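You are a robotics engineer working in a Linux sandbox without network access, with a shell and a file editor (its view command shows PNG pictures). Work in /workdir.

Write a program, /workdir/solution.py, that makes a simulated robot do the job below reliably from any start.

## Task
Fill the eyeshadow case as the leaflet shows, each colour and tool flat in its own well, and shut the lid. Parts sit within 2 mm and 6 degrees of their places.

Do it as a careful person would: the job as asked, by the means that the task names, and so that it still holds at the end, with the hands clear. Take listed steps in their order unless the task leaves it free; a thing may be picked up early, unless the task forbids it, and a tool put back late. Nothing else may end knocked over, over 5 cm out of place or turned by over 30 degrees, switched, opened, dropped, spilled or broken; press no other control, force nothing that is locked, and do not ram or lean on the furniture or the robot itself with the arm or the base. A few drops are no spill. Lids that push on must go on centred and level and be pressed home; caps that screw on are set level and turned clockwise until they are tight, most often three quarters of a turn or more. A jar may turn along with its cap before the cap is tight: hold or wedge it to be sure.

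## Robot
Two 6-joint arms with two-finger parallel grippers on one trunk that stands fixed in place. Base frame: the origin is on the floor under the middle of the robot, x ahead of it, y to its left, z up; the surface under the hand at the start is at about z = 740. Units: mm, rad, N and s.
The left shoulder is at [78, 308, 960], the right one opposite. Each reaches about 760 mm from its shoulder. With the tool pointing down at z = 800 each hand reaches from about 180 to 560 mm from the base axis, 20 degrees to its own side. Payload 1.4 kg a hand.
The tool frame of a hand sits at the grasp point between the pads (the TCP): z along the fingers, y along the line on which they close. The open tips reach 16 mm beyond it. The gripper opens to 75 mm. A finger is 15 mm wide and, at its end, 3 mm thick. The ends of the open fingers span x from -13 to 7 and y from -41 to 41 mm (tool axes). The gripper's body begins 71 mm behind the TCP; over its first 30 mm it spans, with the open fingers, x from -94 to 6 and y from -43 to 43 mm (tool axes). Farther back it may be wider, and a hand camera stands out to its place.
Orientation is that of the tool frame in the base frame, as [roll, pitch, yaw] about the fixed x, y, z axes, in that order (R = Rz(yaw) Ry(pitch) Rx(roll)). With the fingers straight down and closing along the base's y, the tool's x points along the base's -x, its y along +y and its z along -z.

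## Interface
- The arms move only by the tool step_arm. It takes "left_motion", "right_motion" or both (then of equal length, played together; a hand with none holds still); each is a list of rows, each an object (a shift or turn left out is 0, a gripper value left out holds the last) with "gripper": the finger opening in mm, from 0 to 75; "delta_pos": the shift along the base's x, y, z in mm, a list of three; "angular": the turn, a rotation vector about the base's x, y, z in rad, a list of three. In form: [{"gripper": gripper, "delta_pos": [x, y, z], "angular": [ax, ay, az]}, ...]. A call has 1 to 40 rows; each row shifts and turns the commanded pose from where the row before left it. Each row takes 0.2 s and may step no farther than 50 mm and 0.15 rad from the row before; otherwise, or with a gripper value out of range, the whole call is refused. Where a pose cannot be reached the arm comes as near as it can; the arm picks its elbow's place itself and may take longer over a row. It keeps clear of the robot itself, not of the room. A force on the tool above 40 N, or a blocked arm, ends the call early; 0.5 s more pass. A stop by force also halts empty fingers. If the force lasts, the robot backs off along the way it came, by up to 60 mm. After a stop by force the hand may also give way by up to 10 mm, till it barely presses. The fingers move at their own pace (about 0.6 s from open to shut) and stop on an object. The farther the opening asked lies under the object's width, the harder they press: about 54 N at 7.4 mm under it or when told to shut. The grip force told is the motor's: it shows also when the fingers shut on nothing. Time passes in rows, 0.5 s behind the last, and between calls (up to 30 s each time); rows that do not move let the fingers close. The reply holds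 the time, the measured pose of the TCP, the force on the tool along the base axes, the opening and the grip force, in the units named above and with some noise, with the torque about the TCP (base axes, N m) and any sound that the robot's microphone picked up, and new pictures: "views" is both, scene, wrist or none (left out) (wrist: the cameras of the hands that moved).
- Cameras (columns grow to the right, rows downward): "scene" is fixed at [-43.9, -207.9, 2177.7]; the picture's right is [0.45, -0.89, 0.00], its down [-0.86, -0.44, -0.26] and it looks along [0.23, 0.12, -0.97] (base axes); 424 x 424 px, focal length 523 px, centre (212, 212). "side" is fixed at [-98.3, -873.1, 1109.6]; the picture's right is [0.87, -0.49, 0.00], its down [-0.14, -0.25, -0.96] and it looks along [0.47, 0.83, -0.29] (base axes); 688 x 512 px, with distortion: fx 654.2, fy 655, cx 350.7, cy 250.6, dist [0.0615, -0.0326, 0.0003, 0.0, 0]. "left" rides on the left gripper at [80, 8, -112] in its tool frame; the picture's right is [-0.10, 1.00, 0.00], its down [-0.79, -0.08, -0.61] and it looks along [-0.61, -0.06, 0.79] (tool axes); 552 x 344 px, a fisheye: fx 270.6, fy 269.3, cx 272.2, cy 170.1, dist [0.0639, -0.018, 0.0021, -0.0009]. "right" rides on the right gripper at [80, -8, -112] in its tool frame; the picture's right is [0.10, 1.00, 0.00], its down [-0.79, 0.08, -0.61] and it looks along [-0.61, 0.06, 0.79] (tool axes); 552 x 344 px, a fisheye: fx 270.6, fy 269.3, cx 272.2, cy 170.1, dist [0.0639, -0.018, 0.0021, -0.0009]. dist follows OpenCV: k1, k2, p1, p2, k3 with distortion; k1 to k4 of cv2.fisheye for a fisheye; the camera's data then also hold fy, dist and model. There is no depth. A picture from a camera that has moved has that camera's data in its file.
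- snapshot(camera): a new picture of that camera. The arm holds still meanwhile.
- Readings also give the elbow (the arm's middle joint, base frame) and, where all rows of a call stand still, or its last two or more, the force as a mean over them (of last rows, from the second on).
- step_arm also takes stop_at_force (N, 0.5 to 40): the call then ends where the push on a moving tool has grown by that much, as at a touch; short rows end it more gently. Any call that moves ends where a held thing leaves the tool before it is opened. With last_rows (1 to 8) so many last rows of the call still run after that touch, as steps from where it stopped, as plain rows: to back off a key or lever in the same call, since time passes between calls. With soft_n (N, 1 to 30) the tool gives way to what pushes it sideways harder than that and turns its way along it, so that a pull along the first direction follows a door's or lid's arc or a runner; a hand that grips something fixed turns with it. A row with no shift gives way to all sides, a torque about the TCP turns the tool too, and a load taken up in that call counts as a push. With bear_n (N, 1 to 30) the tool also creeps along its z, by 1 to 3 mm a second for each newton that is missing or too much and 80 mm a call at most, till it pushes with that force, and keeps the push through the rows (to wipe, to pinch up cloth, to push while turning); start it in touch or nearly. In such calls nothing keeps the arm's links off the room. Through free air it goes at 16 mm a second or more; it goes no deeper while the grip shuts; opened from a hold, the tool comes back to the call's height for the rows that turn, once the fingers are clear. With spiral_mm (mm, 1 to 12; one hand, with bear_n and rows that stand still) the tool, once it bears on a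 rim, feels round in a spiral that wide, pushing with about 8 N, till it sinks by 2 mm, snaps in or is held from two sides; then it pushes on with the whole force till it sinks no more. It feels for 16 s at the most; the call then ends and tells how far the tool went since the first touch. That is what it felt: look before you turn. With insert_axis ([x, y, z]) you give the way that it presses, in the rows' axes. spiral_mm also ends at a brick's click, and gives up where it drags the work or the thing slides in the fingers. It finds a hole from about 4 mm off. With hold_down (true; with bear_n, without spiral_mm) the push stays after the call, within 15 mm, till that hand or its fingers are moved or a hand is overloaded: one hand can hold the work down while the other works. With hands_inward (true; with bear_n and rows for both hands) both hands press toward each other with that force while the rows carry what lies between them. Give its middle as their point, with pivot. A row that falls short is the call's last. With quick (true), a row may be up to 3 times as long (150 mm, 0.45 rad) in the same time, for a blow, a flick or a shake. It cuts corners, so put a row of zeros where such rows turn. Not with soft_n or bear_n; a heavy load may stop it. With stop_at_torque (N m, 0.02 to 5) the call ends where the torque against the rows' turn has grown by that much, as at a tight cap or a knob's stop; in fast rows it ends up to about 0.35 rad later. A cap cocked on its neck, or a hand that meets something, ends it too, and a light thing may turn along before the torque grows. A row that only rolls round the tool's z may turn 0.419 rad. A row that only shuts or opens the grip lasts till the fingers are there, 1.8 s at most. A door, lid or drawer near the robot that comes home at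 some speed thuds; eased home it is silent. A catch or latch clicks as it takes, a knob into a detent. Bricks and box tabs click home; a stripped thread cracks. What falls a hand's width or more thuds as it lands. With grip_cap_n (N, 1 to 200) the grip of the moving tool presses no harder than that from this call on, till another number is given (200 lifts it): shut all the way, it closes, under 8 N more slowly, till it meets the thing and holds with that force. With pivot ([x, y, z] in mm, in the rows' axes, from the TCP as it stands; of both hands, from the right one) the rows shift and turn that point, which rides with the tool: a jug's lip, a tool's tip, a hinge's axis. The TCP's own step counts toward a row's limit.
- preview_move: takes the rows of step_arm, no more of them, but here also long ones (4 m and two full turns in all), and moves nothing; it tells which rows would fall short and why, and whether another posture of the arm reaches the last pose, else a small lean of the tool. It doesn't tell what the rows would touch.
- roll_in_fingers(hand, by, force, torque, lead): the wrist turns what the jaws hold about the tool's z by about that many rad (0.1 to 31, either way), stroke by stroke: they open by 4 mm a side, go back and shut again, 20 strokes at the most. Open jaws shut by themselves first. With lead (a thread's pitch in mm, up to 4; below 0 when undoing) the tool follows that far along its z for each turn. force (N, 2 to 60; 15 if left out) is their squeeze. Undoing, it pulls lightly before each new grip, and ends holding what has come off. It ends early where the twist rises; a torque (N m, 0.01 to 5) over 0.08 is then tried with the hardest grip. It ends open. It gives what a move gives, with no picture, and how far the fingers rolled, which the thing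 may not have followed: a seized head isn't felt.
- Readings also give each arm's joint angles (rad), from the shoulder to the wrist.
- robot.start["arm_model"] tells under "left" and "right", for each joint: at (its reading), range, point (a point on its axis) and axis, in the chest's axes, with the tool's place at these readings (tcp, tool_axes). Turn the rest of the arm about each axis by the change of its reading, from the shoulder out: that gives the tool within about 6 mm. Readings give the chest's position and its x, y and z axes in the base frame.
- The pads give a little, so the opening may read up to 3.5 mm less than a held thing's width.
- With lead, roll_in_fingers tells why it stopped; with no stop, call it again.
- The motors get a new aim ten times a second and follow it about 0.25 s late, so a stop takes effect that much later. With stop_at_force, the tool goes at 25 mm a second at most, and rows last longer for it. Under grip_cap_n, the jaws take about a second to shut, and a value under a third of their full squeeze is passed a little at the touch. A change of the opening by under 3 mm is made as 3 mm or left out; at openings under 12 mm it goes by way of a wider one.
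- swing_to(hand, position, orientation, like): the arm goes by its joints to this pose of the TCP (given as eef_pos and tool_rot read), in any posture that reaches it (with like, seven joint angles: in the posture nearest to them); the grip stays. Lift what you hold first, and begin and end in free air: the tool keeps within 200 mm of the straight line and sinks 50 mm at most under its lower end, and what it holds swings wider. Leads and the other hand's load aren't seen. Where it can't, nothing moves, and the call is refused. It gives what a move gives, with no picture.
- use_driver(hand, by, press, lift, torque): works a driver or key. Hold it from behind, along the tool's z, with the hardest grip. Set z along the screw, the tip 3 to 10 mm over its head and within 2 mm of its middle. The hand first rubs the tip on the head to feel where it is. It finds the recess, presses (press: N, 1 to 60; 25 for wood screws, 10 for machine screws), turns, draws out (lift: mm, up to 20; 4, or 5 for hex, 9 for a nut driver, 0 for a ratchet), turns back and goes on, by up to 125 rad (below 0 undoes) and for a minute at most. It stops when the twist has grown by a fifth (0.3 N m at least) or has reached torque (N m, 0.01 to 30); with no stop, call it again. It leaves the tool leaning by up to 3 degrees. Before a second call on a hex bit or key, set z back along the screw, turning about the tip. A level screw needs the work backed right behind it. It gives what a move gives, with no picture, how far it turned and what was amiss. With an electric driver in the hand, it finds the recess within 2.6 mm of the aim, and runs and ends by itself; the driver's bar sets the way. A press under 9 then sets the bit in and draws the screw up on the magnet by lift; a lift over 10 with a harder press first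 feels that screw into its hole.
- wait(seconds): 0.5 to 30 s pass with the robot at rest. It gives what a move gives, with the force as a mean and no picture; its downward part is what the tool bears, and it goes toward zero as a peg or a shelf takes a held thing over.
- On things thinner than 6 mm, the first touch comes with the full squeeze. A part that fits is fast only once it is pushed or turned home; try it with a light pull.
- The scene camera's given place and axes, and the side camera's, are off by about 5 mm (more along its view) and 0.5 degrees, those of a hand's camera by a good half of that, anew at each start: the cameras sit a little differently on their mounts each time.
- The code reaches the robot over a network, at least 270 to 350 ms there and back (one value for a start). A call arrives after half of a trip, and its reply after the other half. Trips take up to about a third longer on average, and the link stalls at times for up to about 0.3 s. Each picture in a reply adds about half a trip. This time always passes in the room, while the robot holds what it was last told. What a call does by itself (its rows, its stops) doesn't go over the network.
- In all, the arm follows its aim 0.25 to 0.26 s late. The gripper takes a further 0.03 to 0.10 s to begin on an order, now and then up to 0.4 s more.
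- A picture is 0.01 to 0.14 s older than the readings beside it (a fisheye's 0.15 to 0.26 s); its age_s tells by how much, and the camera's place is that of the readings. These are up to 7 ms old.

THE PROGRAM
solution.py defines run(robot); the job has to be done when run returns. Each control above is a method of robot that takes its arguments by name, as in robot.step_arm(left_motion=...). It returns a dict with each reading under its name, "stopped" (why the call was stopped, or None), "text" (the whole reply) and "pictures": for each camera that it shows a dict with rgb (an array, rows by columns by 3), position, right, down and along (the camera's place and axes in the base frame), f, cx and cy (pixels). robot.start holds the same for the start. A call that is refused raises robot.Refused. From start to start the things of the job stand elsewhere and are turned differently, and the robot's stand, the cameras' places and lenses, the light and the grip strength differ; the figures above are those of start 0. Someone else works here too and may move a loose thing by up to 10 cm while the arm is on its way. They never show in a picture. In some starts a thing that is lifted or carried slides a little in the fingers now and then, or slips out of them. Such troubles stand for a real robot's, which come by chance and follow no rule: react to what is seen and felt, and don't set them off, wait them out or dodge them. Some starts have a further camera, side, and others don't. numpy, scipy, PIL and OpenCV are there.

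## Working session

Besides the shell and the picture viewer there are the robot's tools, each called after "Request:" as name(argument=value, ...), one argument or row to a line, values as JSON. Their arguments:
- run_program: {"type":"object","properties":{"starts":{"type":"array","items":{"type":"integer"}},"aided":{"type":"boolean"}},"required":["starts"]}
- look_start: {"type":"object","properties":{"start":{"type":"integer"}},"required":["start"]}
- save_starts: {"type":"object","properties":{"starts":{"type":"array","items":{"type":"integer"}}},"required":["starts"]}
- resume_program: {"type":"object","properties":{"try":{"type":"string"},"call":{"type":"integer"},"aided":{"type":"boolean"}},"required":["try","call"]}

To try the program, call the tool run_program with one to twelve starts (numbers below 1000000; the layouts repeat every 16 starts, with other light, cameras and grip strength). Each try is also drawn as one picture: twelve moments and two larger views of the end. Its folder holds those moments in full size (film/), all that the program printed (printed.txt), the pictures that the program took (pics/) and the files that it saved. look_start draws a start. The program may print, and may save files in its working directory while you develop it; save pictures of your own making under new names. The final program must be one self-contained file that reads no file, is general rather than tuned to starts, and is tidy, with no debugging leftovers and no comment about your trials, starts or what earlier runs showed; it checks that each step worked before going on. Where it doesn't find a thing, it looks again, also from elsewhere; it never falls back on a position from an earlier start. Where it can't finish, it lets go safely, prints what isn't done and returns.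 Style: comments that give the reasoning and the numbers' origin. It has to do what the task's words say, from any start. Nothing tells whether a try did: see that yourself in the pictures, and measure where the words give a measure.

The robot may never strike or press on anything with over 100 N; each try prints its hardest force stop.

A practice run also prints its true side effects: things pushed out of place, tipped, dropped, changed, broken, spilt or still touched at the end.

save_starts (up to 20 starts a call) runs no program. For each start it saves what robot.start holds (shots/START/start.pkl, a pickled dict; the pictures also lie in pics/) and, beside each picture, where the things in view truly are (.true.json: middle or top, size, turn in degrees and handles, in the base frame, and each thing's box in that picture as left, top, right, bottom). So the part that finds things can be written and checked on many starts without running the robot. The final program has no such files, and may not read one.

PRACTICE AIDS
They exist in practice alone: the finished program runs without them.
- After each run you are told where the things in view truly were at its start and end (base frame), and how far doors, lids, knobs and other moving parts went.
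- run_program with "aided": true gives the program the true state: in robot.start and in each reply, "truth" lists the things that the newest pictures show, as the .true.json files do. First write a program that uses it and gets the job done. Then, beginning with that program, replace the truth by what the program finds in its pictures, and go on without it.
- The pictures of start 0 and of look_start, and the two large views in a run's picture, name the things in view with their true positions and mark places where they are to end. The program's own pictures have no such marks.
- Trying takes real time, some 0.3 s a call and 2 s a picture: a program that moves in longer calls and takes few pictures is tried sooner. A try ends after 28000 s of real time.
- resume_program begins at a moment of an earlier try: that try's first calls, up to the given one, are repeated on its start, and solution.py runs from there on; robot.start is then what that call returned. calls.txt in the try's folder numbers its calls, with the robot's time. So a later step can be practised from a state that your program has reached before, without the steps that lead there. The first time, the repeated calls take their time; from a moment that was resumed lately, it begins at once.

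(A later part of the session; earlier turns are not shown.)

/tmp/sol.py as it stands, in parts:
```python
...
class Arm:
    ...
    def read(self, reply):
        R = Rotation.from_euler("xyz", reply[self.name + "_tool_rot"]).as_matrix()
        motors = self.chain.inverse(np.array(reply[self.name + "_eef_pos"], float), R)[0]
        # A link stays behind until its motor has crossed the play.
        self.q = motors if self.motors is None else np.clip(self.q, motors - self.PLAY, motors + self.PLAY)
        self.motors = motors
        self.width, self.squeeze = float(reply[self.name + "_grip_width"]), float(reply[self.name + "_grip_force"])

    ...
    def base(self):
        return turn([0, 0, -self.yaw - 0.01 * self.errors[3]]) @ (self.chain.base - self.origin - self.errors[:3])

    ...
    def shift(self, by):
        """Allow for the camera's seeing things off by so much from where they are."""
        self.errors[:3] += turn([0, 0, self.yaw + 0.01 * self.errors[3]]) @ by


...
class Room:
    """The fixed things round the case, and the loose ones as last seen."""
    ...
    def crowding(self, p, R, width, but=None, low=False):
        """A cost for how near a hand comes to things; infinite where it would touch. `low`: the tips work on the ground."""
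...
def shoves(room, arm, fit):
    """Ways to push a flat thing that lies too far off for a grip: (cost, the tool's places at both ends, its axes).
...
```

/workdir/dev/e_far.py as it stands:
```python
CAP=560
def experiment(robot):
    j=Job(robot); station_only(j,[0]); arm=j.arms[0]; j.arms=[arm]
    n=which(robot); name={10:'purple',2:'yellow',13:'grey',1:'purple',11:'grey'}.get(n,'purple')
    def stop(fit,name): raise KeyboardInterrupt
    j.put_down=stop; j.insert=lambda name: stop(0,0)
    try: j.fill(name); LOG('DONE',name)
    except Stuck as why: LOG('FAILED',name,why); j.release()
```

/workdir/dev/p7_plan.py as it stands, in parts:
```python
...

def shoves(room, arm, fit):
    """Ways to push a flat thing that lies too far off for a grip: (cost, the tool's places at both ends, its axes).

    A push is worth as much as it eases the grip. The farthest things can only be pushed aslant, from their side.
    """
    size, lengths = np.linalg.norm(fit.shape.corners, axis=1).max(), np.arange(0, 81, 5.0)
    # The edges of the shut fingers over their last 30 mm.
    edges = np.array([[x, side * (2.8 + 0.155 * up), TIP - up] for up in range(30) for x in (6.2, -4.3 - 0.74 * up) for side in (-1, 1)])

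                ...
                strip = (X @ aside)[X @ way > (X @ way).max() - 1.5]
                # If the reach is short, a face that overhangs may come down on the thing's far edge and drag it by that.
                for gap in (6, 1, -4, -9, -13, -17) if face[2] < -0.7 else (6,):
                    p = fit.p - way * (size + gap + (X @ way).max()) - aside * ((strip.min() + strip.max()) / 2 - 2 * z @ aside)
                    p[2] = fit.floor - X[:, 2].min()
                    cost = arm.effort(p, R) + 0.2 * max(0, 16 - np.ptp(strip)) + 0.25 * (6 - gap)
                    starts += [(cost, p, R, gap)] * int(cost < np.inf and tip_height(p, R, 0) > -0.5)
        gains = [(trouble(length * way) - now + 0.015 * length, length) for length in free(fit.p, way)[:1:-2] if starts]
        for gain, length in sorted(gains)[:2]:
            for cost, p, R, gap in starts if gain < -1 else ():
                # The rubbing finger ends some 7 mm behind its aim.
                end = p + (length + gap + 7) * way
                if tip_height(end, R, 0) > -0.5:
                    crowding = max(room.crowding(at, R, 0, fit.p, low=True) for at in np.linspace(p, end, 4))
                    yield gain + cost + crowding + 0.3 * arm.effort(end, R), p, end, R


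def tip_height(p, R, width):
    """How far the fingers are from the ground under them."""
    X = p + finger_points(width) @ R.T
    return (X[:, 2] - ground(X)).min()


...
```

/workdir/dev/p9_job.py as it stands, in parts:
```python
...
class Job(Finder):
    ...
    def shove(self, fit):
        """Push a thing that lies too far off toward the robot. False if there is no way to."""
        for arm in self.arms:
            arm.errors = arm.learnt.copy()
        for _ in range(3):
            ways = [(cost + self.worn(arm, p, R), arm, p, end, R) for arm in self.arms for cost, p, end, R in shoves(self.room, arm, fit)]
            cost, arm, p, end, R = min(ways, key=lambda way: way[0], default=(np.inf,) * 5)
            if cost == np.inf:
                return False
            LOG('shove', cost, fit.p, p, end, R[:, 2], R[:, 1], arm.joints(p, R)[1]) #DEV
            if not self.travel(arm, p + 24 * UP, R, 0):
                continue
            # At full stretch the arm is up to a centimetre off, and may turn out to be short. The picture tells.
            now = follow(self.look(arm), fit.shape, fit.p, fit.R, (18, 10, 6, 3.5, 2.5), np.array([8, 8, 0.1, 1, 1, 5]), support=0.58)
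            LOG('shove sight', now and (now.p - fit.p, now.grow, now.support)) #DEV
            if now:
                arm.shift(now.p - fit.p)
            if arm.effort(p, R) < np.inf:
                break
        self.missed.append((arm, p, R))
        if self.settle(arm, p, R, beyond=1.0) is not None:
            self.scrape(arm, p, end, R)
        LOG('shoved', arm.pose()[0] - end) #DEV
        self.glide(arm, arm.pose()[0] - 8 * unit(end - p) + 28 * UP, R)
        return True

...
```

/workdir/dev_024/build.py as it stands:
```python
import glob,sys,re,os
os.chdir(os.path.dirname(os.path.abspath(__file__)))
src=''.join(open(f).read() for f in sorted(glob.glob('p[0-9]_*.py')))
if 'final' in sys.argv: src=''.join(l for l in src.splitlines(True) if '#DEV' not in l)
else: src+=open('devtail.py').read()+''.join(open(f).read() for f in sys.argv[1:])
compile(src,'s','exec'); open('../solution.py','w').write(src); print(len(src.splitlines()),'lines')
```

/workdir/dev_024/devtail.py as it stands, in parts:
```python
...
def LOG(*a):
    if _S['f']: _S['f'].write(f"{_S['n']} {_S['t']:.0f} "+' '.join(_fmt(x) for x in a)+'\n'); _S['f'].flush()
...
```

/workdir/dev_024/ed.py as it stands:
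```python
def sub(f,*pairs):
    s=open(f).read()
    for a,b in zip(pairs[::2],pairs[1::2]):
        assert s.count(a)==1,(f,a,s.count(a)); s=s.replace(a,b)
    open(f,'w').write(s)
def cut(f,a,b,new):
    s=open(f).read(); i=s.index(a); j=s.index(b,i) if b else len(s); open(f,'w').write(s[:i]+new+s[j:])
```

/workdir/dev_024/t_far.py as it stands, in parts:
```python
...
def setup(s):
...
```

```bash
cd /workdir; for d in runs/034_start26 runs/032_start58; do echo == $d; grep -E "shove|found|FAILED|held|plan|loose|hindr" $d/log.txt | cut -c1-220; done; cat dev/t_far.py; cat dev/p5_room.py
```

```text
== runs/034_start26
31 104 found purple [253.44 315.13 -10.63] [-0. -0.  1.] -19.60 True 2.12
31 104 plan purple inf None False
31 104 plan purple inf None False
31 104 shove -0.96 [253.44 315.13 -10.63] [255.52 291.3   -5.61] [239.43 382.9   -5.61] [ 0.83 -0.12 -0.54] [0.53 0.44 0.72] 2.21
34 122 shove sight ([ 6.59 -1.48 -0.  ] -0.37 0.92)
34 122 FAILED purple no hand can take the purple
== runs/032_start58
31 102 found purple [255.5  312.68 -10.6 ] [ 0. -0.  1.] -19.60 True 2.16
31 102 plan purple inf None False
31 102 plan purple inf None False
31 102 shove 6.56 [255.5  312.68 -10.6 ] [251.45 287.8   -6.01] [251.64 348.8   -6.01] [ 0.79 -0.11 -0.6 ] [0.61 0.14 0.78] 2.12
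34 118 shove sight ([ 7.18 -0.83  0.  ] -0.33 0.94)
34 118 FAILED purple no hand can take the purple
from lib import *
sys.path.insert(0,'..')
from tr import truth
class FakeRobot: pass
def setup(s):
    S=pickle.load(open(f'../shots/{s}/start.pkl','rb')); r=FakeRobot(); r.start=S; j=Job(r)
    p,yaw,leaf,sc=find_station(S['pictures']['scene'])
    for a in j.arms: a.origin,a.yaw=p,yaw
    j.room=Room(leaf,[a.base() for a in j.arms]); T=truth(s); F={}
    for n,t in T.items():
        n=n.replace(' eyeshadow pan','').replace('deep ','').replace(' pan',''); c=turn([0,0,-yaw])@(np.array(t['centre'])-p); c[2]+=.5
        if t['tilt']>3: continue
        f=Fit.__new__(Fit); f.shape=SHAPE[n]; f.R=turn([0,0,rad(t['yaw'])-yaw]); f.floor=BOARD_Z if c[2]>-10 else TABLE_Z; f.p=np.r_[c[:2],f.floor+9]; f.flat=True; f.name=n; f.tilt=0; F[n]=f
    return j,F
if __name__=='__main__':
  for s in range(16):
    j,F=setup(s)
    for n,f in F.items():
        a=min(j.arms,key=lambda a:np.linalg.norm((f.p-a.base())[:2])); r=np.linalg.norm((f.p-a.base())[:2])
        if r>615:
            c=min([g.cost for g in grips(j.room,a,f)],default=np.inf)
            print(s,n,f.p.round(),'r',round(r),'bearing',round(np.degrees(a.bearing(f.p))),'edge',round(float(outside(f.p,*BOARD))),'leaflet gap',round(float(j.room.fixed(f.p))),'grip',round(c,1))


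# ---------------------------------------------------------------- what the hands must keep off

TIP = 17.1  # where the fingers touch: 1 mm beyond their given length
HINGE, LID_LENGTH, LID_OPEN = np.array([83.0, 0, 4.0]), 160.0, rad(150)


def finger_points(width):
    """Points on the fingers, in the tool frame: the tips, the slanting rear edge, the front edge and the back."""
    one = [[x, y, TIP] for x in (6.2, 1, -4.3) for y in (0, 2.8)]
    one += [[-9, 0, 10], [-14, 0, 4], [-14, 4.5, 4], [-29, 0, -13], [-29, 7.5, -13], [-54, 2, -40], [-54, 19, -40]]
    one += [[6.2, 0, 11], [6.2, 0, 6], [6.2, 4.5, 6], [6.2, 0, -1], [6.3, 0, -13], [6.3, 7.5, -13], [6.4, 14, -30], [6.5, 21, -45]]
    return np.concatenate([(np.array(one) + [0, width / 2, 0]) * [1, side, 1] for side in (-1, 1)])


def body_points(width):
    """Points on the gripper's body, its motor and the camera on its stalk."""
    half = max(43, width / 2 + 28)
    points = [[x, y, z] for x in (8, -43, -94) for y in (-half, 0, half) for z in (-65, -100)]
    points += [[-44 + x, y, z] for x, y in ((45, 0), (-45, 0), (0, 45), (0, -45)) for z in (-150, -210)]
    return np.array(points + [[80 + x, y, -112 + z] for x, z in ((-16, 10), (10, 18), (20, -8)) for y in (-22, 22)])


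HAND = np.concatenate([finger_points(50), body_points(50)])


class Room:
    """The fixed things round the case, and the loose ones as last seen."""

    def __init__(self, leaflet, bases):
        self.leaflet, self.bases = leaflet, np.array(bases)
        self.loose, self.filled = [], []
        self.lid_open = True

    def stand(self, X):
        """Distance of points from the arms' swivels, and from the plate 63 mm under these that juts 110 mm ahead."""
        ahead = (X - self.bases[0]) @ np.cross(unit(self.bases[0] - self.bases[1]), UP)
        swivels = [np.linalg.norm((X - base)[..., :2], axis=-1) - 72 for base in self.bases]
        return np.minimum.reduce([np.maximum(ahead - 110, X[..., 2] - self.bases[0, 2] + 63), *swivels])

    def fixed(self, X):
        """Distance of points from leaflet, tool rests, tray, lid and the robot itself."""
        x, y, z = np.moveaxis(X, -1, 0)
        u, v, w = np.moveaxis((X - self.leaflet[0] - UP * TABLE_Z) @ turn([0, 0, self.leaflet[1]]), -1, 0)
        parts = [np.maximum.reduce([w * np.cos(LEAN) - u * np.sin(LEAN), np.abs(v) - LEAFLET[0] / 2, w - LEAFLET[1]]),
                 np.maximum.reduce([outside(X, *RESTS), 14 - np.abs(y - RESTS[:, 1].mean()), z - 1]),
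                 np.maximum.reduce([y + 368, 85 - x, z - 25]), self.stand(X)]
        if self.lid_open:
            X = case.local(X)
            above = (X - HINGE) @ [-np.sin(LID_OPEN), 0, -np.cos(LID_OPEN)]
            parts.append(np.maximum(outside(X, np.array([HINGE[0], -CASE[1]]), np.array([232, CASE[1]])), above - 3))
        return np.minimum.reduce(parts)

    def gap(self, X, but=None):
        """Distance of points from everything but the ground and the thing at the place `but`."""
        gap = self.fixed(X)
        middle = X.reshape(-1, 3).mean(0)
        span = np.linalg.norm(X - middle, axis=-1).max()
        for shape, p, R in [(f.shape, f.p, f.R) for f in self.loose] + [(SHAPE[name], *case.seat(name)) for name in self.filled]:
            if np.linalg.norm(p - middle) < span + 45 and (but is None or np.linalg.norm(p - but) > 14):
                gap = np.minimum(gap, shape.distance(X, p, R))
        return gap

    def crowding(self, p, R, width, but=None, low=False):
        """A cost for how near a hand comes to things; infinite where it would touch. `low`: the tips work on the ground."""
        fingers, body = (p + points @ R.T for points in (finger_points(width), body_points(width)))
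        X = np.concatenate([fingers, body])
        gap = np.minimum(self.gap(X, but), X[:, 2] - ground(X, 3) + np.r_[np.full(len(fingers), 99.0 * low), np.zeros(len(body))])
        tight = min(gap[:len(fingers)].min() + 2, gap[len(fingers):].min() - 2)
        return np.inf if tight < 0 else 6 * max(0, 1 - tight / 9) ** 2
```

```bash
cd /workdir/dev; cat > /tmp/t.py <<'EOF'
from t_far import *
j,F=setup(10); f=F['purple']; a=j.arms[0]
j.room.loose=list(F.values())
print(f.p, [ (n,x.p.round()) for n,x in F.items() if np.linalg.norm(x.p-f.p)<120])
e0=a.errors.copy()
for dx in (0,5,8,11,14,17,20):
    a.errors=e0.copy(); a.shift(np.array([dx,-1.5,0]))
    W=sorted(shoves(j.room,a,f),key=lambda w:w[0])
    print(dx, round(np.linalg.norm((f.p-a.base())[:2]),1), len(W), [ (round(w[0],1), (w[2]-w[1]).round()[:2], round(np.degrees(np.arccos(-w[3][2,2])))) for w in W[:2]])
EOF
cp /tmp/t.py t_far2.py; time python3 t_far2.py
```

```text
[249.08 306.52 -10.6 ] [('purple', array([249., 307., -11.]))]
0 693.2 464 [(np.float64(-11.1), array([-33.,  87.]), 53), (np.float64(-10.6), array([-15.,  92.]), 53)]
5 698.2 347 [(np.float64(-9.2), array([-15.,  92.]), 53), (np.float64(-8.9), array([-13.,  82.]), 53)]
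8 701.1 292 [(np.float64(-8.3), array([-15.,  92.]), 53), (np.float64(-7.9), array([-13.,  82.]), 53)]
11 704.1 117 [(np.float64(-6.3), array([-15.,  92.]), 55), (np.float64(-5.9), array([-13.,  82.]), 55)]
14 707.1 51 [(np.float64(-5.2), array([-15.,  92.]), 55), (np.float64(-4.7), array([-13.,  82.]), 55)]
17 710.0 26 [(np.float64(-2.0), array([-15.,  92.]), 57), (np.float64(-1.5), array([-13.,  82.]), 57)]
20 713.0 20 [(np.float64(4.4), array([ 9., 62.]), 51), (np.float64(4.6), array([11., 72.]), 51)]
real	1m15.340s
user	1m3.650s
sys	0m0.431s
```

```bash
cd /workdir/dev; cat > t_far2.py <<'EOF'
from t_far import *
import lib
j,F=setup(10); f=F['purple']; a=j.arms[0]
j.room.loose=list(F.values())
e0=a.errors.copy()
src=open('p7_plan.py').read(); s=src[src.index('def shoves('):src.index('def tip_height')]
s=s.replace("        for gain, length in sorted(gains)[:2]:","        print(way.round(2),len(starts),sorted((round(g,1),l) for g,l in gains)[:2], sorted((round(c,1),g,round(np.degrees(np.arccos(-R[2,2]))),round(room.crowding(p,R,0,fit.p,low=True),1)) for c,p,R,g in starts)[:4])\n        for gain, length in sorted(gains)[:2]:")
G=shoves.__globals__; exec(s,G)
for dx in (20,23,26):
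    a.errors=e0.copy(); a.shift(np.array([dx,-1.5,0]))
    W=sorted(G['shoves'](j.room,a,f),key=lambda w:w[0])
    print(dx, round(np.linalg.norm((f.p-a.base())[:2]),1), len(W), [ (round(w[0],1), (w[2]-w[1]).round()[:2], round(np.degrees(np.arccos(-w[3][2,2])))) for w in W[:2]])
EOF
time python3 t_far2.py | sed 's/np.float64//g'
```

```text
[-0.99  0.15  0.  ] 27 [((-0.2), (15.0))] [((10.2), -4, 58, inf), ((10.2), -4, 58, inf), ((10.3), -9, 57, inf), ((10.3), -9, 57, inf)]
[-0.86  0.51  0.  ] 10 [((-0.1), (15.0))] [((13.5), -17, 58, inf), ((14.2), -9, 58, inf), ((14.4), -13, 58, inf), ((14.7), -17, 58, inf)]
[-0.97 -0.23  0.  ] 16 [((-0.1), (15.0))] [((10.0), -4, 58, inf), ((10.3), -9, 58, inf), ((10.6), -13, 58, inf), ((11.0), -17, 58, inf)]
[-0.59  0.81  0.  ] 6 [((-0.3), (25.0)), ((-0.1), (15.0))] [((12.5), -13, 58, inf), ((12.8), -17, 58, inf), ((13.5), -17, 57, inf), ((15.1), -13, 58, inf)]
[-0.81 -0.59  0.  ] 6 [((-0.0), (20.0)), ((0.1), (10.0))] [((12.5), -13, 58, inf), ((12.8), -17, 58, inf), ((13.5), -17, 57, inf), ((15.1), -13, 58, inf)]
[-0.36  0.93  0.  ] 0 [] []
[-0.62 -0.78  0.  ] 0 [] []
[-0.16  0.99  0.  ] 1 [((-14.1), (80.0)), ((-13.6), (70.0))] [((7.2), 6, 58, inf)]
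[-0.45 -0.89  0.  ] 1 [((0.1), (15.0)), ((0.3), (25.0))] [((7.2), 6, 58, inf)]
[0.01 1.   0.  ] 4 [((-4.3), (50.0)), ((-4.2), (60.0))] [((5.6), 6, 58, inf), ((5.8), 6, 57, inf), ((6.3), 6, 55, (5.0)), ((7.0), 6, 53, (2.0))]
[-0.29 -0.96  0.  ] 4 [((0.4), (15.0)), ((0.4), (25.0))] [((5.6), 6, 58, (0.2)), ((5.9), 6, 57, 0), ((6.3), 6, 55, 0), ((7.0), 6, 53, (2.0))]
[0.15 0.99 0.  ] 5 [((-3.6), (50.0)), ((-3.4), (60.0))] [((4.6), 6, 58, inf), ((4.7), 6, 57, inf), ((5.0), 6, 55, (5.8)), ((5.3), 6, 53, (2.4))]
[-0.15 -0.99  0.  ] 5 [((0.2), (10.0)), ((0.7), (20.0))] [((4.6), 6, 58, inf), ((4.7), 6, 57, inf), ((5.0), 6, 55, (5.8)), ((5.4), 6, 53, (2.4))]
20 713.0 20 [((4.4), array([ 9., 62.]), 51), ((4.6), array([11., 72.]), 51)]
[-0.99  0.15  0.  ] 22 [((-0.2), (15.0))] [((11.0), -9, 57, inf), ((11.0), -9, 57, inf), ((11.0), -9, 58, inf), ((11.0), -9, 58, inf)]
[-0.86  0.51  0.  ] 6 [((-0.1), (15.0))] [((15.0), -13, 58, inf), ((15.3), -17, 58, inf), ((15.4), -13, 57, inf), ((15.6), -17, 57, inf)]
[-0.97 -0.23  0.  ] 10 [((-0.1), (15.0))] [((10.9), -9, 58, inf), ((11.1), -13, 58, inf), ((11.5), -17, 58, inf), ((15.0), -13, 58, inf)]
[-0.59  0.81  0.  ] 2 [((-0.3), (25.0)), ((-0.1), (15.0))] [((13.5), -17, 58, inf), ((16.2), -17, 58, inf)]
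[-0.81 -0.59  0.  ] 2 [((-0.0), (20.0)), ((0.1), (10.0))] [((13.5), -17, 58, inf), ((16.2), -17, 58, inf)]
[-0.36  0.93  0.  ] 0 [] []
[-0.62 -0.78  0.  ] 0 [] []
[-0.16  0.99  0.  ] 0 [] []
[-0.45 -0.89  0.  ] 0 [] []
[0.01 1.   0.  ] 3 [((-4.3), (50.0)), ((-4.2), (60.0))] [((6.1), 6, 58, inf), ((6.4), 6, 57, inf), ((6.9), 6, 55, (5.0))]
[-0.29 -0.96  0.  ] 3 [((0.4), (15.0)), ((0.4), (25.0))] [((6.1), 6, 58, (0.2)), ((6.4), 6, 57, 0), ((6.9), 6, 55, 0)]
[0.15 0.99 0.  ] 5 [((-3.6), (50.0)), ((-3.4), (60.0))] [((5.0), 6, 58, inf), ((5.1), 6, 57, inf), ((5.5), 6, 55, (5.8)), ((5.9), 6, 53, (2.4))]
[-0.15 -0.99  0.  ] 5 [((0.2), (10.0)), ((0.7), (20.0))] [((5.0), 6, 58, inf), ((5.1), 6, 57, inf), ((5.5), 6, 55, (5.8)), ((5.9), 6, 53, (2.4))]
23 716.0 16 [((5.2), array([ 9., 62.]), 51), ((5.4), array([11., 72.]), 51)]
[-0.99  0.15  0.  ] 12 [((-0.2), (15.0))] [((11.7), -13, 57, inf), ((11.7), -13, 58, inf), ((11.7), -13, 58, inf), ((11.8), -13, 57, inf)]
[-0.86  0.51  0.  ] 2 [((-0.1), (15.0))] [((15.9), -17, 58, inf), ((16.2), -17, 57, inf)]
[-0.97 -0.23  0.  ] 5 [((-0.1), (15.0))] [((11.5), -9, 58, inf), ((11.7), -13, 58, inf), ((12.0), -17, 58, inf), ((15.9), -17, 58, inf)]
[-0.59  0.8   0.  ] 0 [] []
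[-0.8  -0.59  0.  ] 0 [] []
[-0.37  0.93  0.  ] 0 [] []
[-0.62 -0.78  0.  ] 0 [] []
[-0.16  0.99  0.  ] 0 [] []
[-0.45 -0.89  0.  ] 0 [] []
[0.01 1.   0.  ] 2 [((-4.3), (50.0)), ((-4.2), (60.0))] [((6.7), 6, 58, inf), ((7.1), 6, 57, inf)]
[-0.29 -0.96  0.  ] 2 [((0.4), (15.0)), ((0.4), (25.0))] [((6.7), 6, 58, (0.2)), ((7.1), 6, 57, 0)]
[0.15 0.99 0.  ] 4 [((-3.6), (50.0)), ((-3.4), (60.0))] [((5.5), 6, 58, inf), ((5.6), 6, 57, inf), ((6.0), 6, 55, (5.8)), ((6.5), 6, 53, (2.4))]
[-0.15 -0.99  0.  ] 4 [((0.2), (10.0)), ((0.7), (20.0))] [((5.5), 6, 58, inf), ((5.6), 6, 57, inf), ((6.0), 6, 55, (5.8)), ((6.5), 6, 53, (2.4))]
26 718.9 12 [((7.0), array([ 9., 62.]), 53), ((7.2), array([11., 72.]), 53)]
real	0m24.889s
user	0m19.989s
sys	0m0.224s
```

```bash
cd /workdir/dev; cat > /tmp/e.py <<'EOF'
from ed import *
sub('p9_job.py','''            if cost == np.inf:
                return False
            LOG('shove', cost''','''            if cost == np.inf:
                import pickle; pickle.dump(dict(errors=[a.errors for a in self.arms], origin=self.arms[0].origin, yaw=self.arms[0].yaw, leaflet=self.room.leaflet, loose=[(f.name, f.p, f.R) for f in self.room.loose], p=fit.p, R=fit.R, refused=[a.refused for a in self.arms]), open('noshove.pkl', 'wb')) #DEV
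                return False
            LOG('shove', cost''')
EOF
python3 -c "exec(open('/tmp/e.py').read())"; python3 build.py e_far.py; cat devtail.py
```

```text
2399 lines

# ---- development recorder
import pickle as _pk, traceback as _tb, time as _tm
np.set_printoptions(suppress=True,precision=2,linewidth=250)
_S=dict(n=0,t=0,views=[],f=None,truth={})
def _fmt(a):
    if isinstance(a,(float,np.floating)): return f'{a:.2f}'
    if isinstance(a,(list,tuple)): return '('+' '.join(_fmt(x) for x in a)+')'
    return str(a)
def LOG(*a):
    if _S['f']: _S['f'].write(f"{_S['n']} {_S['t']:.0f} "+' '.join(_fmt(x) for x in a)+'\n'); _S['f'].flush()
class _Rec:
    def __init__(s,r): s._r=r; s.start=r.start; s.Refused=r.Refused
    def __getattr__(s,k):
        f=getattr(s._r,k)
        def g(**kw):
            if _S['t']>globals().get('CAP',1500): raise KeyboardInterrupt('CAP')
            r=f(**kw); _S['n']+=1; _S['t']=r.get('time_s',_S['t'])
            for h in HANDS:
                if h+'_contact_force' in r: _S[h+'F']=np.round(r[h+'_contact_force'])
            for t in r.get('truth') or []: _S['truth'][t['name']]=t
            odd=[l for l in r['text'].split('\n') if l.strip() and not l.startswith(('left_','right_','chest','time_s','left joints allow','right joints allow','stops so far','truth'))]
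            if odd and k!='snapshot': LOG('TEXT',[l[:260] for l in odd])
            return r
        return g
_view=Arm.view
def _v(self,pic):
    v=_view(self,pic); v.call=_S['n']; v.hand=self.name; _S['views'].append(dict(call=_S['n'],hand=self.name,q=v.q,width=v.width,errors=self.errors.copy(),learnt=self.learnt.copy(),board=v.board,case=(case.p.copy(),case.R.copy()),filled=list(_S['job'].room.filled),meta={k:x for k,x in pic.items() if k!='rgb'})); return v
Arm.view=_v
_init=Mover.__init__
def _i(self,robot): _init(self,robot); _S['job']=self
Mover.__init__=_i
_run=run
def run(robot):
    _S['f']=open('log.txt','w'); t=_tm.process_time()
    try: (globals().get('experiment') or _run)(_Rec(robot))
    except KeyboardInterrupt: LOG('CAP'); print('cap')
    except Exception: LOG(_tb.format_exc()); print(_tb.format_exc()[-500:])
    LOG('END cpu',_tm.process_time()-t)
    j=_S['job']; st={k:v for k,v in robot.start.items() if k!='pictures'}
    _pk.dump(dict(start=st,views=_S['views'],origin=j.arms[0].origin,yaw=j.arms[0].yaw,leaflet=j.room.leaflet if j.room else None,learnt={a.name:a.learnt for a in j.arms},truth=_S['truth']),open('rec.pkl','wb'))
def which(robot):
    "layout number, dev only"
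    import sys; sys.path.insert(0,'/workdir')
    best=(1e9,-1)
    for s in range(16):
        st=_pk.load(open(f'/workdir/shots/{s}/start.pkl','rb'))
        best=min(best,(np.abs(np.array(st['left_eef_pos'])-robot.start['left_eef_pos']).sum()+np.abs(np.array(st['right_eef_pos'])-robot.start['right_eef_pos']).sum(),s))
    return best[1]
def station_only(j,hands,survey=False):
    for arm in j.arms: j.park(arm)
    p,yaw,leaflet,score=find_station(j.robot.snapshot(camera="scene")["pictures"]["scene"])
    for arm in j.arms: arm.origin,arm.yaw=p,yaw
    j.room=Room(leaflet,[arm.base() for arm in j.arms])
    for k in hands: j.calibrate(j.arms[k])
```

Request:
run_program(
  starts=[26,58,90,106,74,42],
  aided=true,
)

```text
start 26: the program ran to its end; ended at 166 s after 45 calls; force stops 0; side effects: none; picture: runs/035_start26/film.png
truly, at the start (base frame, mm): white eyeshadow pan middle [374.0, 237.0, 751.0], turned 88.0 degrees; yellow eyeshadow pan middle [691.0, 83.0, 756.0], turned -31.0 degrees; orange eyeshadow pan middle [370.0, 61.0, 753.0], turned -93.0 degrees; red eyeshadow pan middle [533.0, 239.0, 751.0], turned 92.0 degrees; pink eyeshadow pan middle [370.0, 189.0, 754.0], turned -90.0 degrees; purple eyeshadow pan middle [746.0, 201.0, 745.0], turned -125.0 degrees; green eyeshadow pan middle [510.0, 124.0, 756.0], turned -103.0 degrees; teal eyeshadow pan middle [562.0, 95.0, 756.0], turned 41.0 degrees; blue eyeshadow pan middle [460.0, 114.0, 756.0], turned 95.0 degrees; grey eyeshadow pan middle [620.0, 95.0, 756.0], turned -91.0 degrees; brown eyeshadow pan middle [453.0, 241.0, 750.0], turned 104.0 degrees; black eyeshadow pan middle [353.0, 111.0, 744.0], turned 82.0 degrees; deep pearl pan middle [464.0, -513.0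, 744.0], turned 0.0 degrees; deep champagne pan middle [580.0, -432.0, 756.0], turned 168.0 degrees; deep rose pan middle [389.0, -381.0, 756.0], turned -101.0 degrees; deep bronze pan middle [517.0, -329.0, 756.0], turned 16.0 degrees
truly, at the end (base frame, mm): white eyeshadow pan middle [374.0, 237.0, 751.0], turned 88.0 degrees; yellow eyeshadow pan middle [691.0, 83.0, 756.0], turned -31.0 degrees; orange eyeshadow pan middle [370.0, 61.0, 753.0], turned -93.0 degrees; red eyeshadow pan middle [533.0, 239.0, 751.0], turned 92.0 degrees; pink eyeshadow pan middle [370.0, 189.0, 754.0], turned -90.0 degrees; purple eyeshadow pan middle [763.0, 240.0, 745.0], turned -126.0 degrees; green eyeshadow pan middle [510.0, 124.0, 756.0], turned -103.0 degrees; teal eyeshadow pan middle [562.0, 95.0, 756.0], turned 41.0 degrees; blue eyeshadow pan middle [460.0, 114.0, 756.0], turned 95.0 degrees; grey eyeshadow pan middle [620.0, 95.0, 756.0], turned -91.0 degrees; brown eyeshadow pan middle [453.0, 241.0, 750.0], turned 104.0 degrees; black eyeshadow pan middle [353.0, 111.0, 744.0], turned 82.0 degrees; deep pearl pan middle [464.0, -513.0, 744.0], turned 0.0 degrees; deep champagne pan middle [580.0, -432.0, 756.0], turned 168.0 degrees; deep rose pan middle [389.0, -381.0, 756.0], turned -101.0 degrees; deep bronze pan middle [517.0, -329.0, 756.0], turned 16.0 degrees

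start 58: the program ran to its end; ended at 341 s after 92 calls; force stops 0; side effects: eye purple is still touched; picture: runs/035_start58/film.png
truly, at the start (base frame, mm): white eyeshadow pan middle [374.0, 237.0, 751.0], turned 88.0 degrees; yellow eyeshadow pan middle [691.0, 83.0, 756.0], turned -31.0 degrees; orange eyeshadow pan middle [370.0, 61.0, 753.0], turned -93.0 degrees; red eyeshadow pan middle [533.0, 239.0, 751.0], turned 92.0 degrees; pink eyeshadow pan middle [370.0, 189.0, 754.0], turned -90.0 degrees; purple eyeshadow pan middle [746.0, 201.0, 745.0], turned -125.0 degrees; green eyeshadow pan middle [510.0, 124.0, 756.0], turned -103.0 degrees; teal eyeshadow pan middle [562.0, 95.0, 756.0], turned 41.0 degrees; blue eyeshadow pan middle [460.0, 114.0, 756.0], turned 95.0 degrees; grey eyeshadow pan middle [620.0, 95.0, 756.0], turned -91.0 degrees; brown eyeshadow pan middle [453.0, 241.0, 750.0], turned 104.0 degrees; black eyeshadow pan middle [353.0, 111.0, 744.0], turned 82.0 degrees; deep pearl pan middle [464.0, -513.0, 744.0], turned 0.0 degrees; deep champagne pan middle [580.0, -432.0, 756.0], turned 168.0 degrees; deep rose pan middle [389.0, -381.0, 756.0], turned -101.0 degrees; deep bronze pan middle [517.0, -329.0, 756.0], turned 16.0 degrees
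truly, at the end (base frame, mm): white eyeshadow pan middle [374.0, 237.0, 751.0], turned 88.0 degrees; yellow eyeshadow pan middle [691.0, 83.0, 756.0], turned -31.0 degrees; orange eyeshadow pan middle [370.0, 61.0, 753.0], turned -93.0 degrees; red eyeshadow pan middle [533.0, 239.0, 751.0], turned 92.0 degrees; pink eyeshadow pan middle [370.0, 189.0, 754.0], turned -90.0 degrees; purple eyeshadow pan middle [650.0, 270.0, 765.0], turned -142.0 degrees; green eyeshadow pan middle [510.0, 124.0, 756.0], turned -103.0 degrees; teal eyeshadow pan middle [562.0, 95.0, 756.0], turned 41.0 degrees; blue eyeshadow pan middle [460.0, 114.0, 756.0], turned 95.0 degrees; grey eyeshadow pan middle [620.0, 95.0, 756.0], turned -91.0 degrees; brown eyeshadow pan middle [453.0, 241.0, 750.0], turned 104.0 degrees; black eyeshadow pan middle [353.0, 111.0, 744.0], turned 82.0 degrees; deep pearl pan middle [464.0, -513.0, 744.0], turned 0.0 degrees; deep champagne pan middle [580.0, -432.0, 756.0], turned 168.0 degrees; deep rose pan middle [389.0, -381.0, 756.0], turned -101.0 degrees; deep bronze pan middle [517.0, -329.0, 756.0], turned 16.0 degrees
cap

start 90: the program ran to its end; ended at 390 s after 102 calls; force stops 0; side effects: eye purple is still touched; picture: runs/035_start90/film.png
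truly, at the start (base frame, mm): white eyeshadow pan middle [374.0, 237.0, 751.0], turned 88.0 degrees; yellow eyeshadow pan middle [691.0, 83.0, 756.0], turned -31.0 degrees; orange eyeshadow pan middle [370.0, 61.0, 753.0], turned -93.0 degrees; red eyeshadow pan middle [533.0, 239.0, 751.0], turned 92.0 degrees; pink eyeshadow pan middle [370.0, 189.0, 754.0], turned -90.0 degrees; purple eyeshadow pan middle [746.0, 201.0, 745.0], turned -125.0 degrees; green eyeshadow pan middle [510.0, 124.0, 756.0], turned -103.0 degrees; teal eyeshadow pan middle [562.0, 95.0, 756.0], turned 41.0 degrees; blue eyeshadow pan middle [460.0, 114.0, 756.0], turned 95.0 degrees; grey eyeshadow pan middle [620.0, 95.0, 756.0], turned -91.0 degrees; brown eyeshadow pan middle [453.0, 241.0, 750.0], turned 104.0 degrees; black eyeshadow pan middle [353.0, 111.0, 744.0], turned 82.0 degrees; deep pearl pan middle [464.0, -513.0, 744.0], turned 0.0 degrees; deep champagne pan middle [580.0, -432.0, 756.0], turned 168.0 degrees; deep rose pan middle [389.0, -381.0, 756.0], turned -101.0 degrees; deep bronze pan middle [517.0, -329.0, 756.0], turned 16.0 degrees
truly, at the end (base frame, mm): white eyeshadow pan middle [374.0, 237.0, 751.0], turned 88.0 degrees; yellow eyeshadow pan middle [691.0, 83.0, 756.0], turned -31.0 degrees; orange eyeshadow pan middle [370.0, 61.0, 753.0], turned -93.0 degrees; red eyeshadow pan middle [533.0, 239.0, 751.0], turned 92.0 degrees; pink eyeshadow pan middle [370.0, 189.0, 754.0], turned -90.0 degrees; purple eyeshadow pan middle [651.0, 265.0, 764.0], turned -123.0 degrees; green eyeshadow pan middle [510.0, 124.0, 756.0], turned -103.0 degrees; teal eyeshadow pan middle [562.0, 95.0, 756.0], turned 41.0 degrees; blue eyeshadow pan middle [460.0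, 114.0, 756.0], turned 95.0 degrees; grey eyeshadow pan middle [620.0, 95.0, 756.0], turned -91.0 degrees; brown eyeshadow pan middle [453.0, 241.0, 750.0], turned 104.0 degrees; black eyeshadow pan middle [353.0, 111.0, 744.0], turned 82.0 degrees; deep pearl pan middle [464.0, -513.0, 744.0], turned 0.0 degrees; deep champagne pan middle [580.0, -432.0, 756.0], turned 168.0 degrees; deep rose pan middle [389.0, -381.0, 756.0], turned -101.0 degrees; deep bronze pan middle [517.0, -329.0, 756.0], turned 16.0 degrees
cap

start 106: the program ran to its end; ended at 286 s after 76 calls; force stops 0; side effects: eye purple is still touched; picture: runs/035_start106/film.png
truly, at the start (base frame, mm): white eyeshadow pan middle [374.0, 237.0, 751.0], turned 88.0 degrees; yellow eyeshadow pan middle [691.0, 83.0, 756.0], turned -31.0 degrees; orange eyeshadow pan middle [370.0, 61.0, 753.0], turned -93.0 degrees; red eyeshadow pan middle [533.0, 239.0, 751.0], turned 92.0 degrees; pink eyeshadow pan middle [370.0, 189.0, 754.0], turned -90.0 degrees; purple eyeshadow pan middle [746.0, 201.0, 745.0], turned -125.0 degrees; green eyeshadow pan middle [510.0, 124.0, 756.0], turned -103.0 degrees; teal eyeshadow pan middle [562.0, 95.0, 756.0], turned 41.0 degrees; blue eyeshadow pan middle [460.0, 114.0, 756.0], turned 95.0 degrees; grey eyeshadow pan middle [620.0, 95.0, 756.0], turned -91.0 degrees; brown eyeshadow pan middle [453.0, 241.0, 750.0], turned 104.0 degrees; black eyeshadow pan middle [353.0, 111.0, 744.0], turned 82.0 degrees; deep pearl pan middle [464.0, -513.0, 744.0], turned 0.0 degrees; deep champagne pan middle [580.0, -432.0, 756.0], turned 168.0 degrees; deep rose pan middle [389.0, -381.0, 756.0], turned -101.0 degrees; deep bronze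 pan middle [517.0, -329.0, 756.0], turned 16.0 degrees
truly, at the end (base frame, mm): white eyeshadow pan middle [374.0, 237.0, 751.0], turned 88.0 degrees; yellow eyeshadow pan middle [691.0, 83.0, 756.0], turned -31.0 degrees; orange eyeshadow pan middle [370.0, 61.0, 753.0], turned -93.0 degrees; red eyeshadow pan middle [533.0, 239.0, 751.0], turned 92.0 degrees; pink eyeshadow pan middle [370.0, 189.0, 754.0], turned -90.0 degrees; purple eyeshadow pan middle [689.0, 276.0, 762.0], turned -127.0 degrees; green eyeshadow pan middle [510.0, 124.0, 756.0], turned -103.0 degrees; teal eyeshadow pan middle [562.0, 95.0, 756.0], turned 41.0 degrees; blue eyeshadow pan middle [460.0, 114.0, 756.0], turned 95.0 degrees; grey eyeshadow pan middle [620.0, 95.0, 756.0], turned -91.0 degrees; brown eyeshadow pan middle [453.0, 241.0, 750.0], turned 104.0 degrees; black eyeshadow pan middle [353.0, 111.0, 744.0], turned 82.0 degrees; deep pearl pan middle [464.0, -513.0, 744.0], turned 0.0 degrees; deep champagne pan middle [580.0, -432.0, 756.0], turned 168.0 degrees; deep rose pan middle [389.0, -381.0, 756.0], turned -101.0 degrees; deep bronze pan middle [517.0, -329.0, 756.0], turned 16.0 degrees
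cap

start 74: the program ran to its end; ended at 353 s after 91 calls; force stops 0; side effects: eye purple is still touched; picture: runs/035_start74/film.png
truly, at the start (base frame, mm): white eyeshadow pan middle [374.0, 237.0, 751.0], turned 88.0 degrees; yellow eyeshadow pan middle [691.0, 83.0, 756.0], turned -31.0 degrees; orange eyeshadow pan middle [370.0, 61.0, 753.0], turned -93.0 degrees; red eyeshadow pan middle [533.0, 239.0, 751.0], turned 92.0 degrees; pink eyeshadow pan middle [370.0, 189.0, 754.0], turned -90.0 degrees; purple eyeshadow pan middle [746.0, 201.0, 745.0], turned -125.0 degrees; green eyeshadow pan middle [510.0, 124.0, 756.0], turned -103.0 degrees; teal eyeshadow pan middle [562.0, 95.0, 756.0], turned 41.0 degrees; blue eyeshadow pan middle [460.0, 114.0, 756.0], turned 95.0 degrees; grey eyeshadow pan middle [620.0, 95.0, 756.0], turned -91.0 degrees; brown eyeshadow pan middle [453.0, 241.0, 750.0], turned 104.0 degrees; black eyeshadow pan middle [353.0, 111.0, 744.0], turned 82.0 degrees; deep pearl pan middle [464.0, -513.0, 744.0], turned 0.0 degrees; deep champagne pan middle [580.0, -432.0, 756.0], turned 168.0 degrees; deep rose pan middle [389.0, -381.0, 756.0], turned -101.0 degrees; deep bronze pan middle [517.0, -329.0, 756.0], turned 16.0 degrees
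truly, at the end (base frame, mm): white eyeshadow pan middle [374.0, 237.0, 751.0], turned 88.0 degrees; yellow eyeshadow pan middle [691.0, 83.0, 756.0], turned -31.0 degrees; orange eyeshadow pan middle [370.0, 61.0, 753.0], turned -93.0 degrees; red eyeshadow pan middle [533.0, 239.0, 751.0], turned 92.0 degrees; pink eyeshadow pan middle [370.0, 189.0, 754.0], turned -90.0 degrees; purple eyeshadow pan middle [630.0, 264.0, 764.0], turned -129.0 degrees; green eyeshadow pan middle [510.0, 124.0, 756.0], turned -103.0 degrees; teal eyeshadow pan middle [562.0, 95.0, 756.0], turned 41.0 degrees; blue eyeshadow pan middle [460.0, 114.0, 756.0], turned 95.0 degrees; grey eyeshadow pan middle [620.0, 95.0, 756.0], turned -91.0 degrees; brown eyeshadow pan middle [453.0, 241.0, 750.0], turned 104.0 degrees; black eyeshadow pan middle [353.0, 111.0, 744.0], turned 82.0 degrees; deep pearl pan middle [464.0, -513.0, 744.0], turned 0.0 degrees; deep champagne pan middle [580.0, -432.0, 756.0], turned 168.0 degrees; deep rose pan middle [389.0, -381.0, 756.0], turned -101.0 degrees; deep bronze pan middle [517.0, -329.0, 756.0], turned 16.0 degrees
cap

start 42: the program ran to its end; ended at 329 s after 85 calls; force stops 0; side effects: eye purple is still touched; picture: runs/035_start42/film.png
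truly, at the start (base frame, mm): white eyeshadow pan middle [374.0, 237.0, 751.0], turned 88.0 degrees; yellow eyeshadow pan middle [691.0, 83.0, 756.0], turned -31.0 degrees; orange eyeshadow pan middle [370.0, 61.0, 753.0], turned -93.0 degrees; red eyeshadow pan middle [533.0, 239.0, 751.0], turned 92.0 degrees; pink eyeshadow pan middle [370.0, 189.0, 754.0], turned -90.0 degrees; purple eyeshadow pan middle [746.0, 201.0, 745.0], turned -125.0 degrees; green eyeshadow pan middle [510.0, 124.0, 756.0], turned -103.0 degrees; teal eyeshadow pan middle [562.0, 95.0, 756.0], turned 41.0 degrees; blue eyeshadow pan middle [460.0, 114.0, 756.0], turned 95.0 degrees; grey eyeshadow pan middle [620.0, 95.0, 756.0], turned -91.0 degrees; brown eyeshadow pan middle [453.0, 241.0, 750.0], turned 104.0 degrees; black eyeshadow pan middle [353.0, 111.0, 744.0], turned 82.0 degrees; deep pearl pan middle [464.0, -513.0, 744.0], turned 0.0 degrees; deep champagne pan middle [580.0, -432.0, 756.0], turned 168.0 degrees; deep rose pan middle [389.0, -381.0, 756.0], turned -101.0 degrees; deep bronze pan middle [517.0, -329.0, 756.0], turned 16.0 degrees
truly, at the end (base frame, mm): white eyeshadow pan middle [374.0, 237.0, 751.0], turned 88.0 degrees; yellow eyeshadow pan middle [691.0, 83.0, 756.0], turned -31.0 degrees; orange eyeshadow pan middle [370.0, 61.0, 753.0], turned -93.0 degrees; red eyeshadow pan middle [533.0, 239.0, 751.0], turned 92.0 degrees; pink eyeshadow pan middle [370.0, 189.0, 754.0], turned -90.0 degrees; purple eyeshadow pan middle [635.0, 266.0, 761.0], turned -126.0 degrees; green eyeshadow pan middle [510.0, 124.0, 756.0], turned -103.0 degrees; teal eyeshadow pan middle [562.0, 95.0, 756.0], turned 41.0 degrees; blue eyeshadow pan middle [460.0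, 114.0, 756.0], turned 95.0 degrees; grey eyeshadow pan middle [620.0, 95.0, 756.0], turned -91.0 degrees; brown eyeshadow pan middle [453.0, 241.0, 750.0], turned 104.0 degrees; black eyeshadow pan middle [353.0, 111.0, 744.0], turned 82.0 degrees; deep pearl pan middle [464.0, -513.0, 744.0], turned 0.0 degrees; deep champagne pan middle [580.0, -432.0, 756.0], turned 168.0 degrees; deep rose pan middle [389.0, -381.0, 756.0], turned -101.0 degrees; deep bronze pan middle [517.0, -329.0, 756.0], turned 16.0 degrees
cap
```

```bash
cd /workdir; grep -E "shove|settle|level|found|FAILED|held|plan" runs/035_start26/log.txt | cut -c1-220; ls runs/035_start26; cd dev; cat > t_far3.py <<'EOF'
from t_far import *
import lib
j,F=setup(10); f=F['purple']; a=j.arms[0]
D=pickle.load(open(sys.argv[1],'rb'))
for arm,e in zip(j.arms,D['errors']): arm.errors=e; arm.origin=D['origin']; arm.yaw=D['yaw']
j.room=Room(D['leaflet'],[x.base() for x in j.arms]); f.p,f.R=D['p'],D['R']
j.room.loose=[f]
print([(n,p.round()) for n,p,R in D['loose'] if np.linalg.norm(p-f.p)<150], D['refused'], a.errors.round(1))
src=open('p7_plan.py').read(); s=src[src.index('def shoves('):src.index('def tip_height')]
s=s.replace("        for gain, length in sorted(gains)[:2]:","        print(way.round(2),len(starts),sorted((round(g,1),l) for g,l in gains)[:2], sorted((round(c,1),g,round(np.degrees(np.arccos(-R[2,2]))),round(room.crowding(p,R,0,fit.p,low=True),1)) for c,p,R,g in starts)[:5])\n        for gain, length in sorted(gains)[:2]:")
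G=shoves.__globals__; exec(s,G)
W=sorted(G['shoves'](j.room,a,f),key=lambda w:w[0])
print(f.p,round(np.linalg.norm((f.p-a.base())[:2]),1), len(W), [ (round(w[0],1), (w[2]-w[1]).round()[:2], round(np.degrees(np.arccos(-w[3][2,2])))) for w in W[:2]])
EOF
python3 t_far3.py ../runs/035_start26/noshove.pkl | sed 's/np.float64//g'
```

```text
31 103 found purple [253.91 315.15 -10.62] [0. 0. 1.] -19.60 True 2.13
31 103 plan purple inf None False
31 103 plan purple inf None False
31 103 shove 4.42 [253.91 315.15 -10.62] [246.07 290.3   -6.66] [253.45 342.78  -6.66] [ 0.77 -0.11 -0.63] [ 0.62 -0.09  0.78] 7.50
33 118 shove sight ([ 3.58 -1.43 -0.  ] -0.30 1.00)
34 122   settle [-0.03 -0.21  1.91] [ -0.57   0.34   9.47 -13.17  -1.56  -2.34] [ 3. 19. -3. -6.  6.  7.] [ 0.  1. -1.  0.  0.  0.]
35 124   level [-1.53 -0.09  0.09]
36 128 shoved [-1.87 -3.05 -4.25]
43 152 found purple [270.84 354.   -10.61] [-0.  0.  1.] -19.60 True 1.55
43 152 plan purple inf None False
43 152 plan purple inf None False
43 152 shove 3.58 [270.84 354.   -10.61] [273.33 346.95  -7.94] [253.4  348.61  -7.94] [ 0.84 -0.07 -0.54] [-0.54  0.05 -0.84] 2.70
45 166 shove sight ([ 4.18 -3.5  -0.  ] -0.54 1.00)
45 166 FAILED purple no hand can take the purple
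calls.txt
film
film.png
log.txt
noshove.pkl
pics
printed.txt
rec.pkl
solution.py
[('pearl', array([281., 262.,   9.])), ('purple', array([271., 354., -11.]))] [[]] [ 16.5 -26.9  -1.5  -1.2   0.5  -0.8  -6.9  -1.6   8.2   0.1  -0.8  -0.4   0.8  -0.9  -2.5   0.4   0.   -0.2]
[-1.    0.09  0.  ] 0 [] []
[-0.89  0.45  0.  ] 0 [] []
[-0.96 -0.29  0.  ] 0 [] []
[-0.64  0.77  0.  ] 0 [] []
[-0.77 -0.64  0.  ] 1 [((2.9), (10.0)), ((2.9), (30.0))] [((15.2), -17, 55, inf)]
[-0.42  0.91  0.  ] 0 [] []
[-0.57 -0.82  0.  ] 0 [] []
[-0.22  0.97  0.  ] 0 [] []
[-0.39 -0.92  0.  ] 0 [] []
[-0.05  1.    0.  ] 0 [] []
[-0.23 -0.97  0.  ] 0 [] []
[0.09 1.   0.  ] 1 [((0.2), (10.0)), ((0.3), (20.0))] [((7.5), 6, 58, inf)]
[-0.09 -1.    0.  ] 1 [((3.4), (15.0)), ((3.6), (25.0))] [((7.5), 6, 58, (0.4))]
[270.84 354.   -10.61] 728.9 0 []
```

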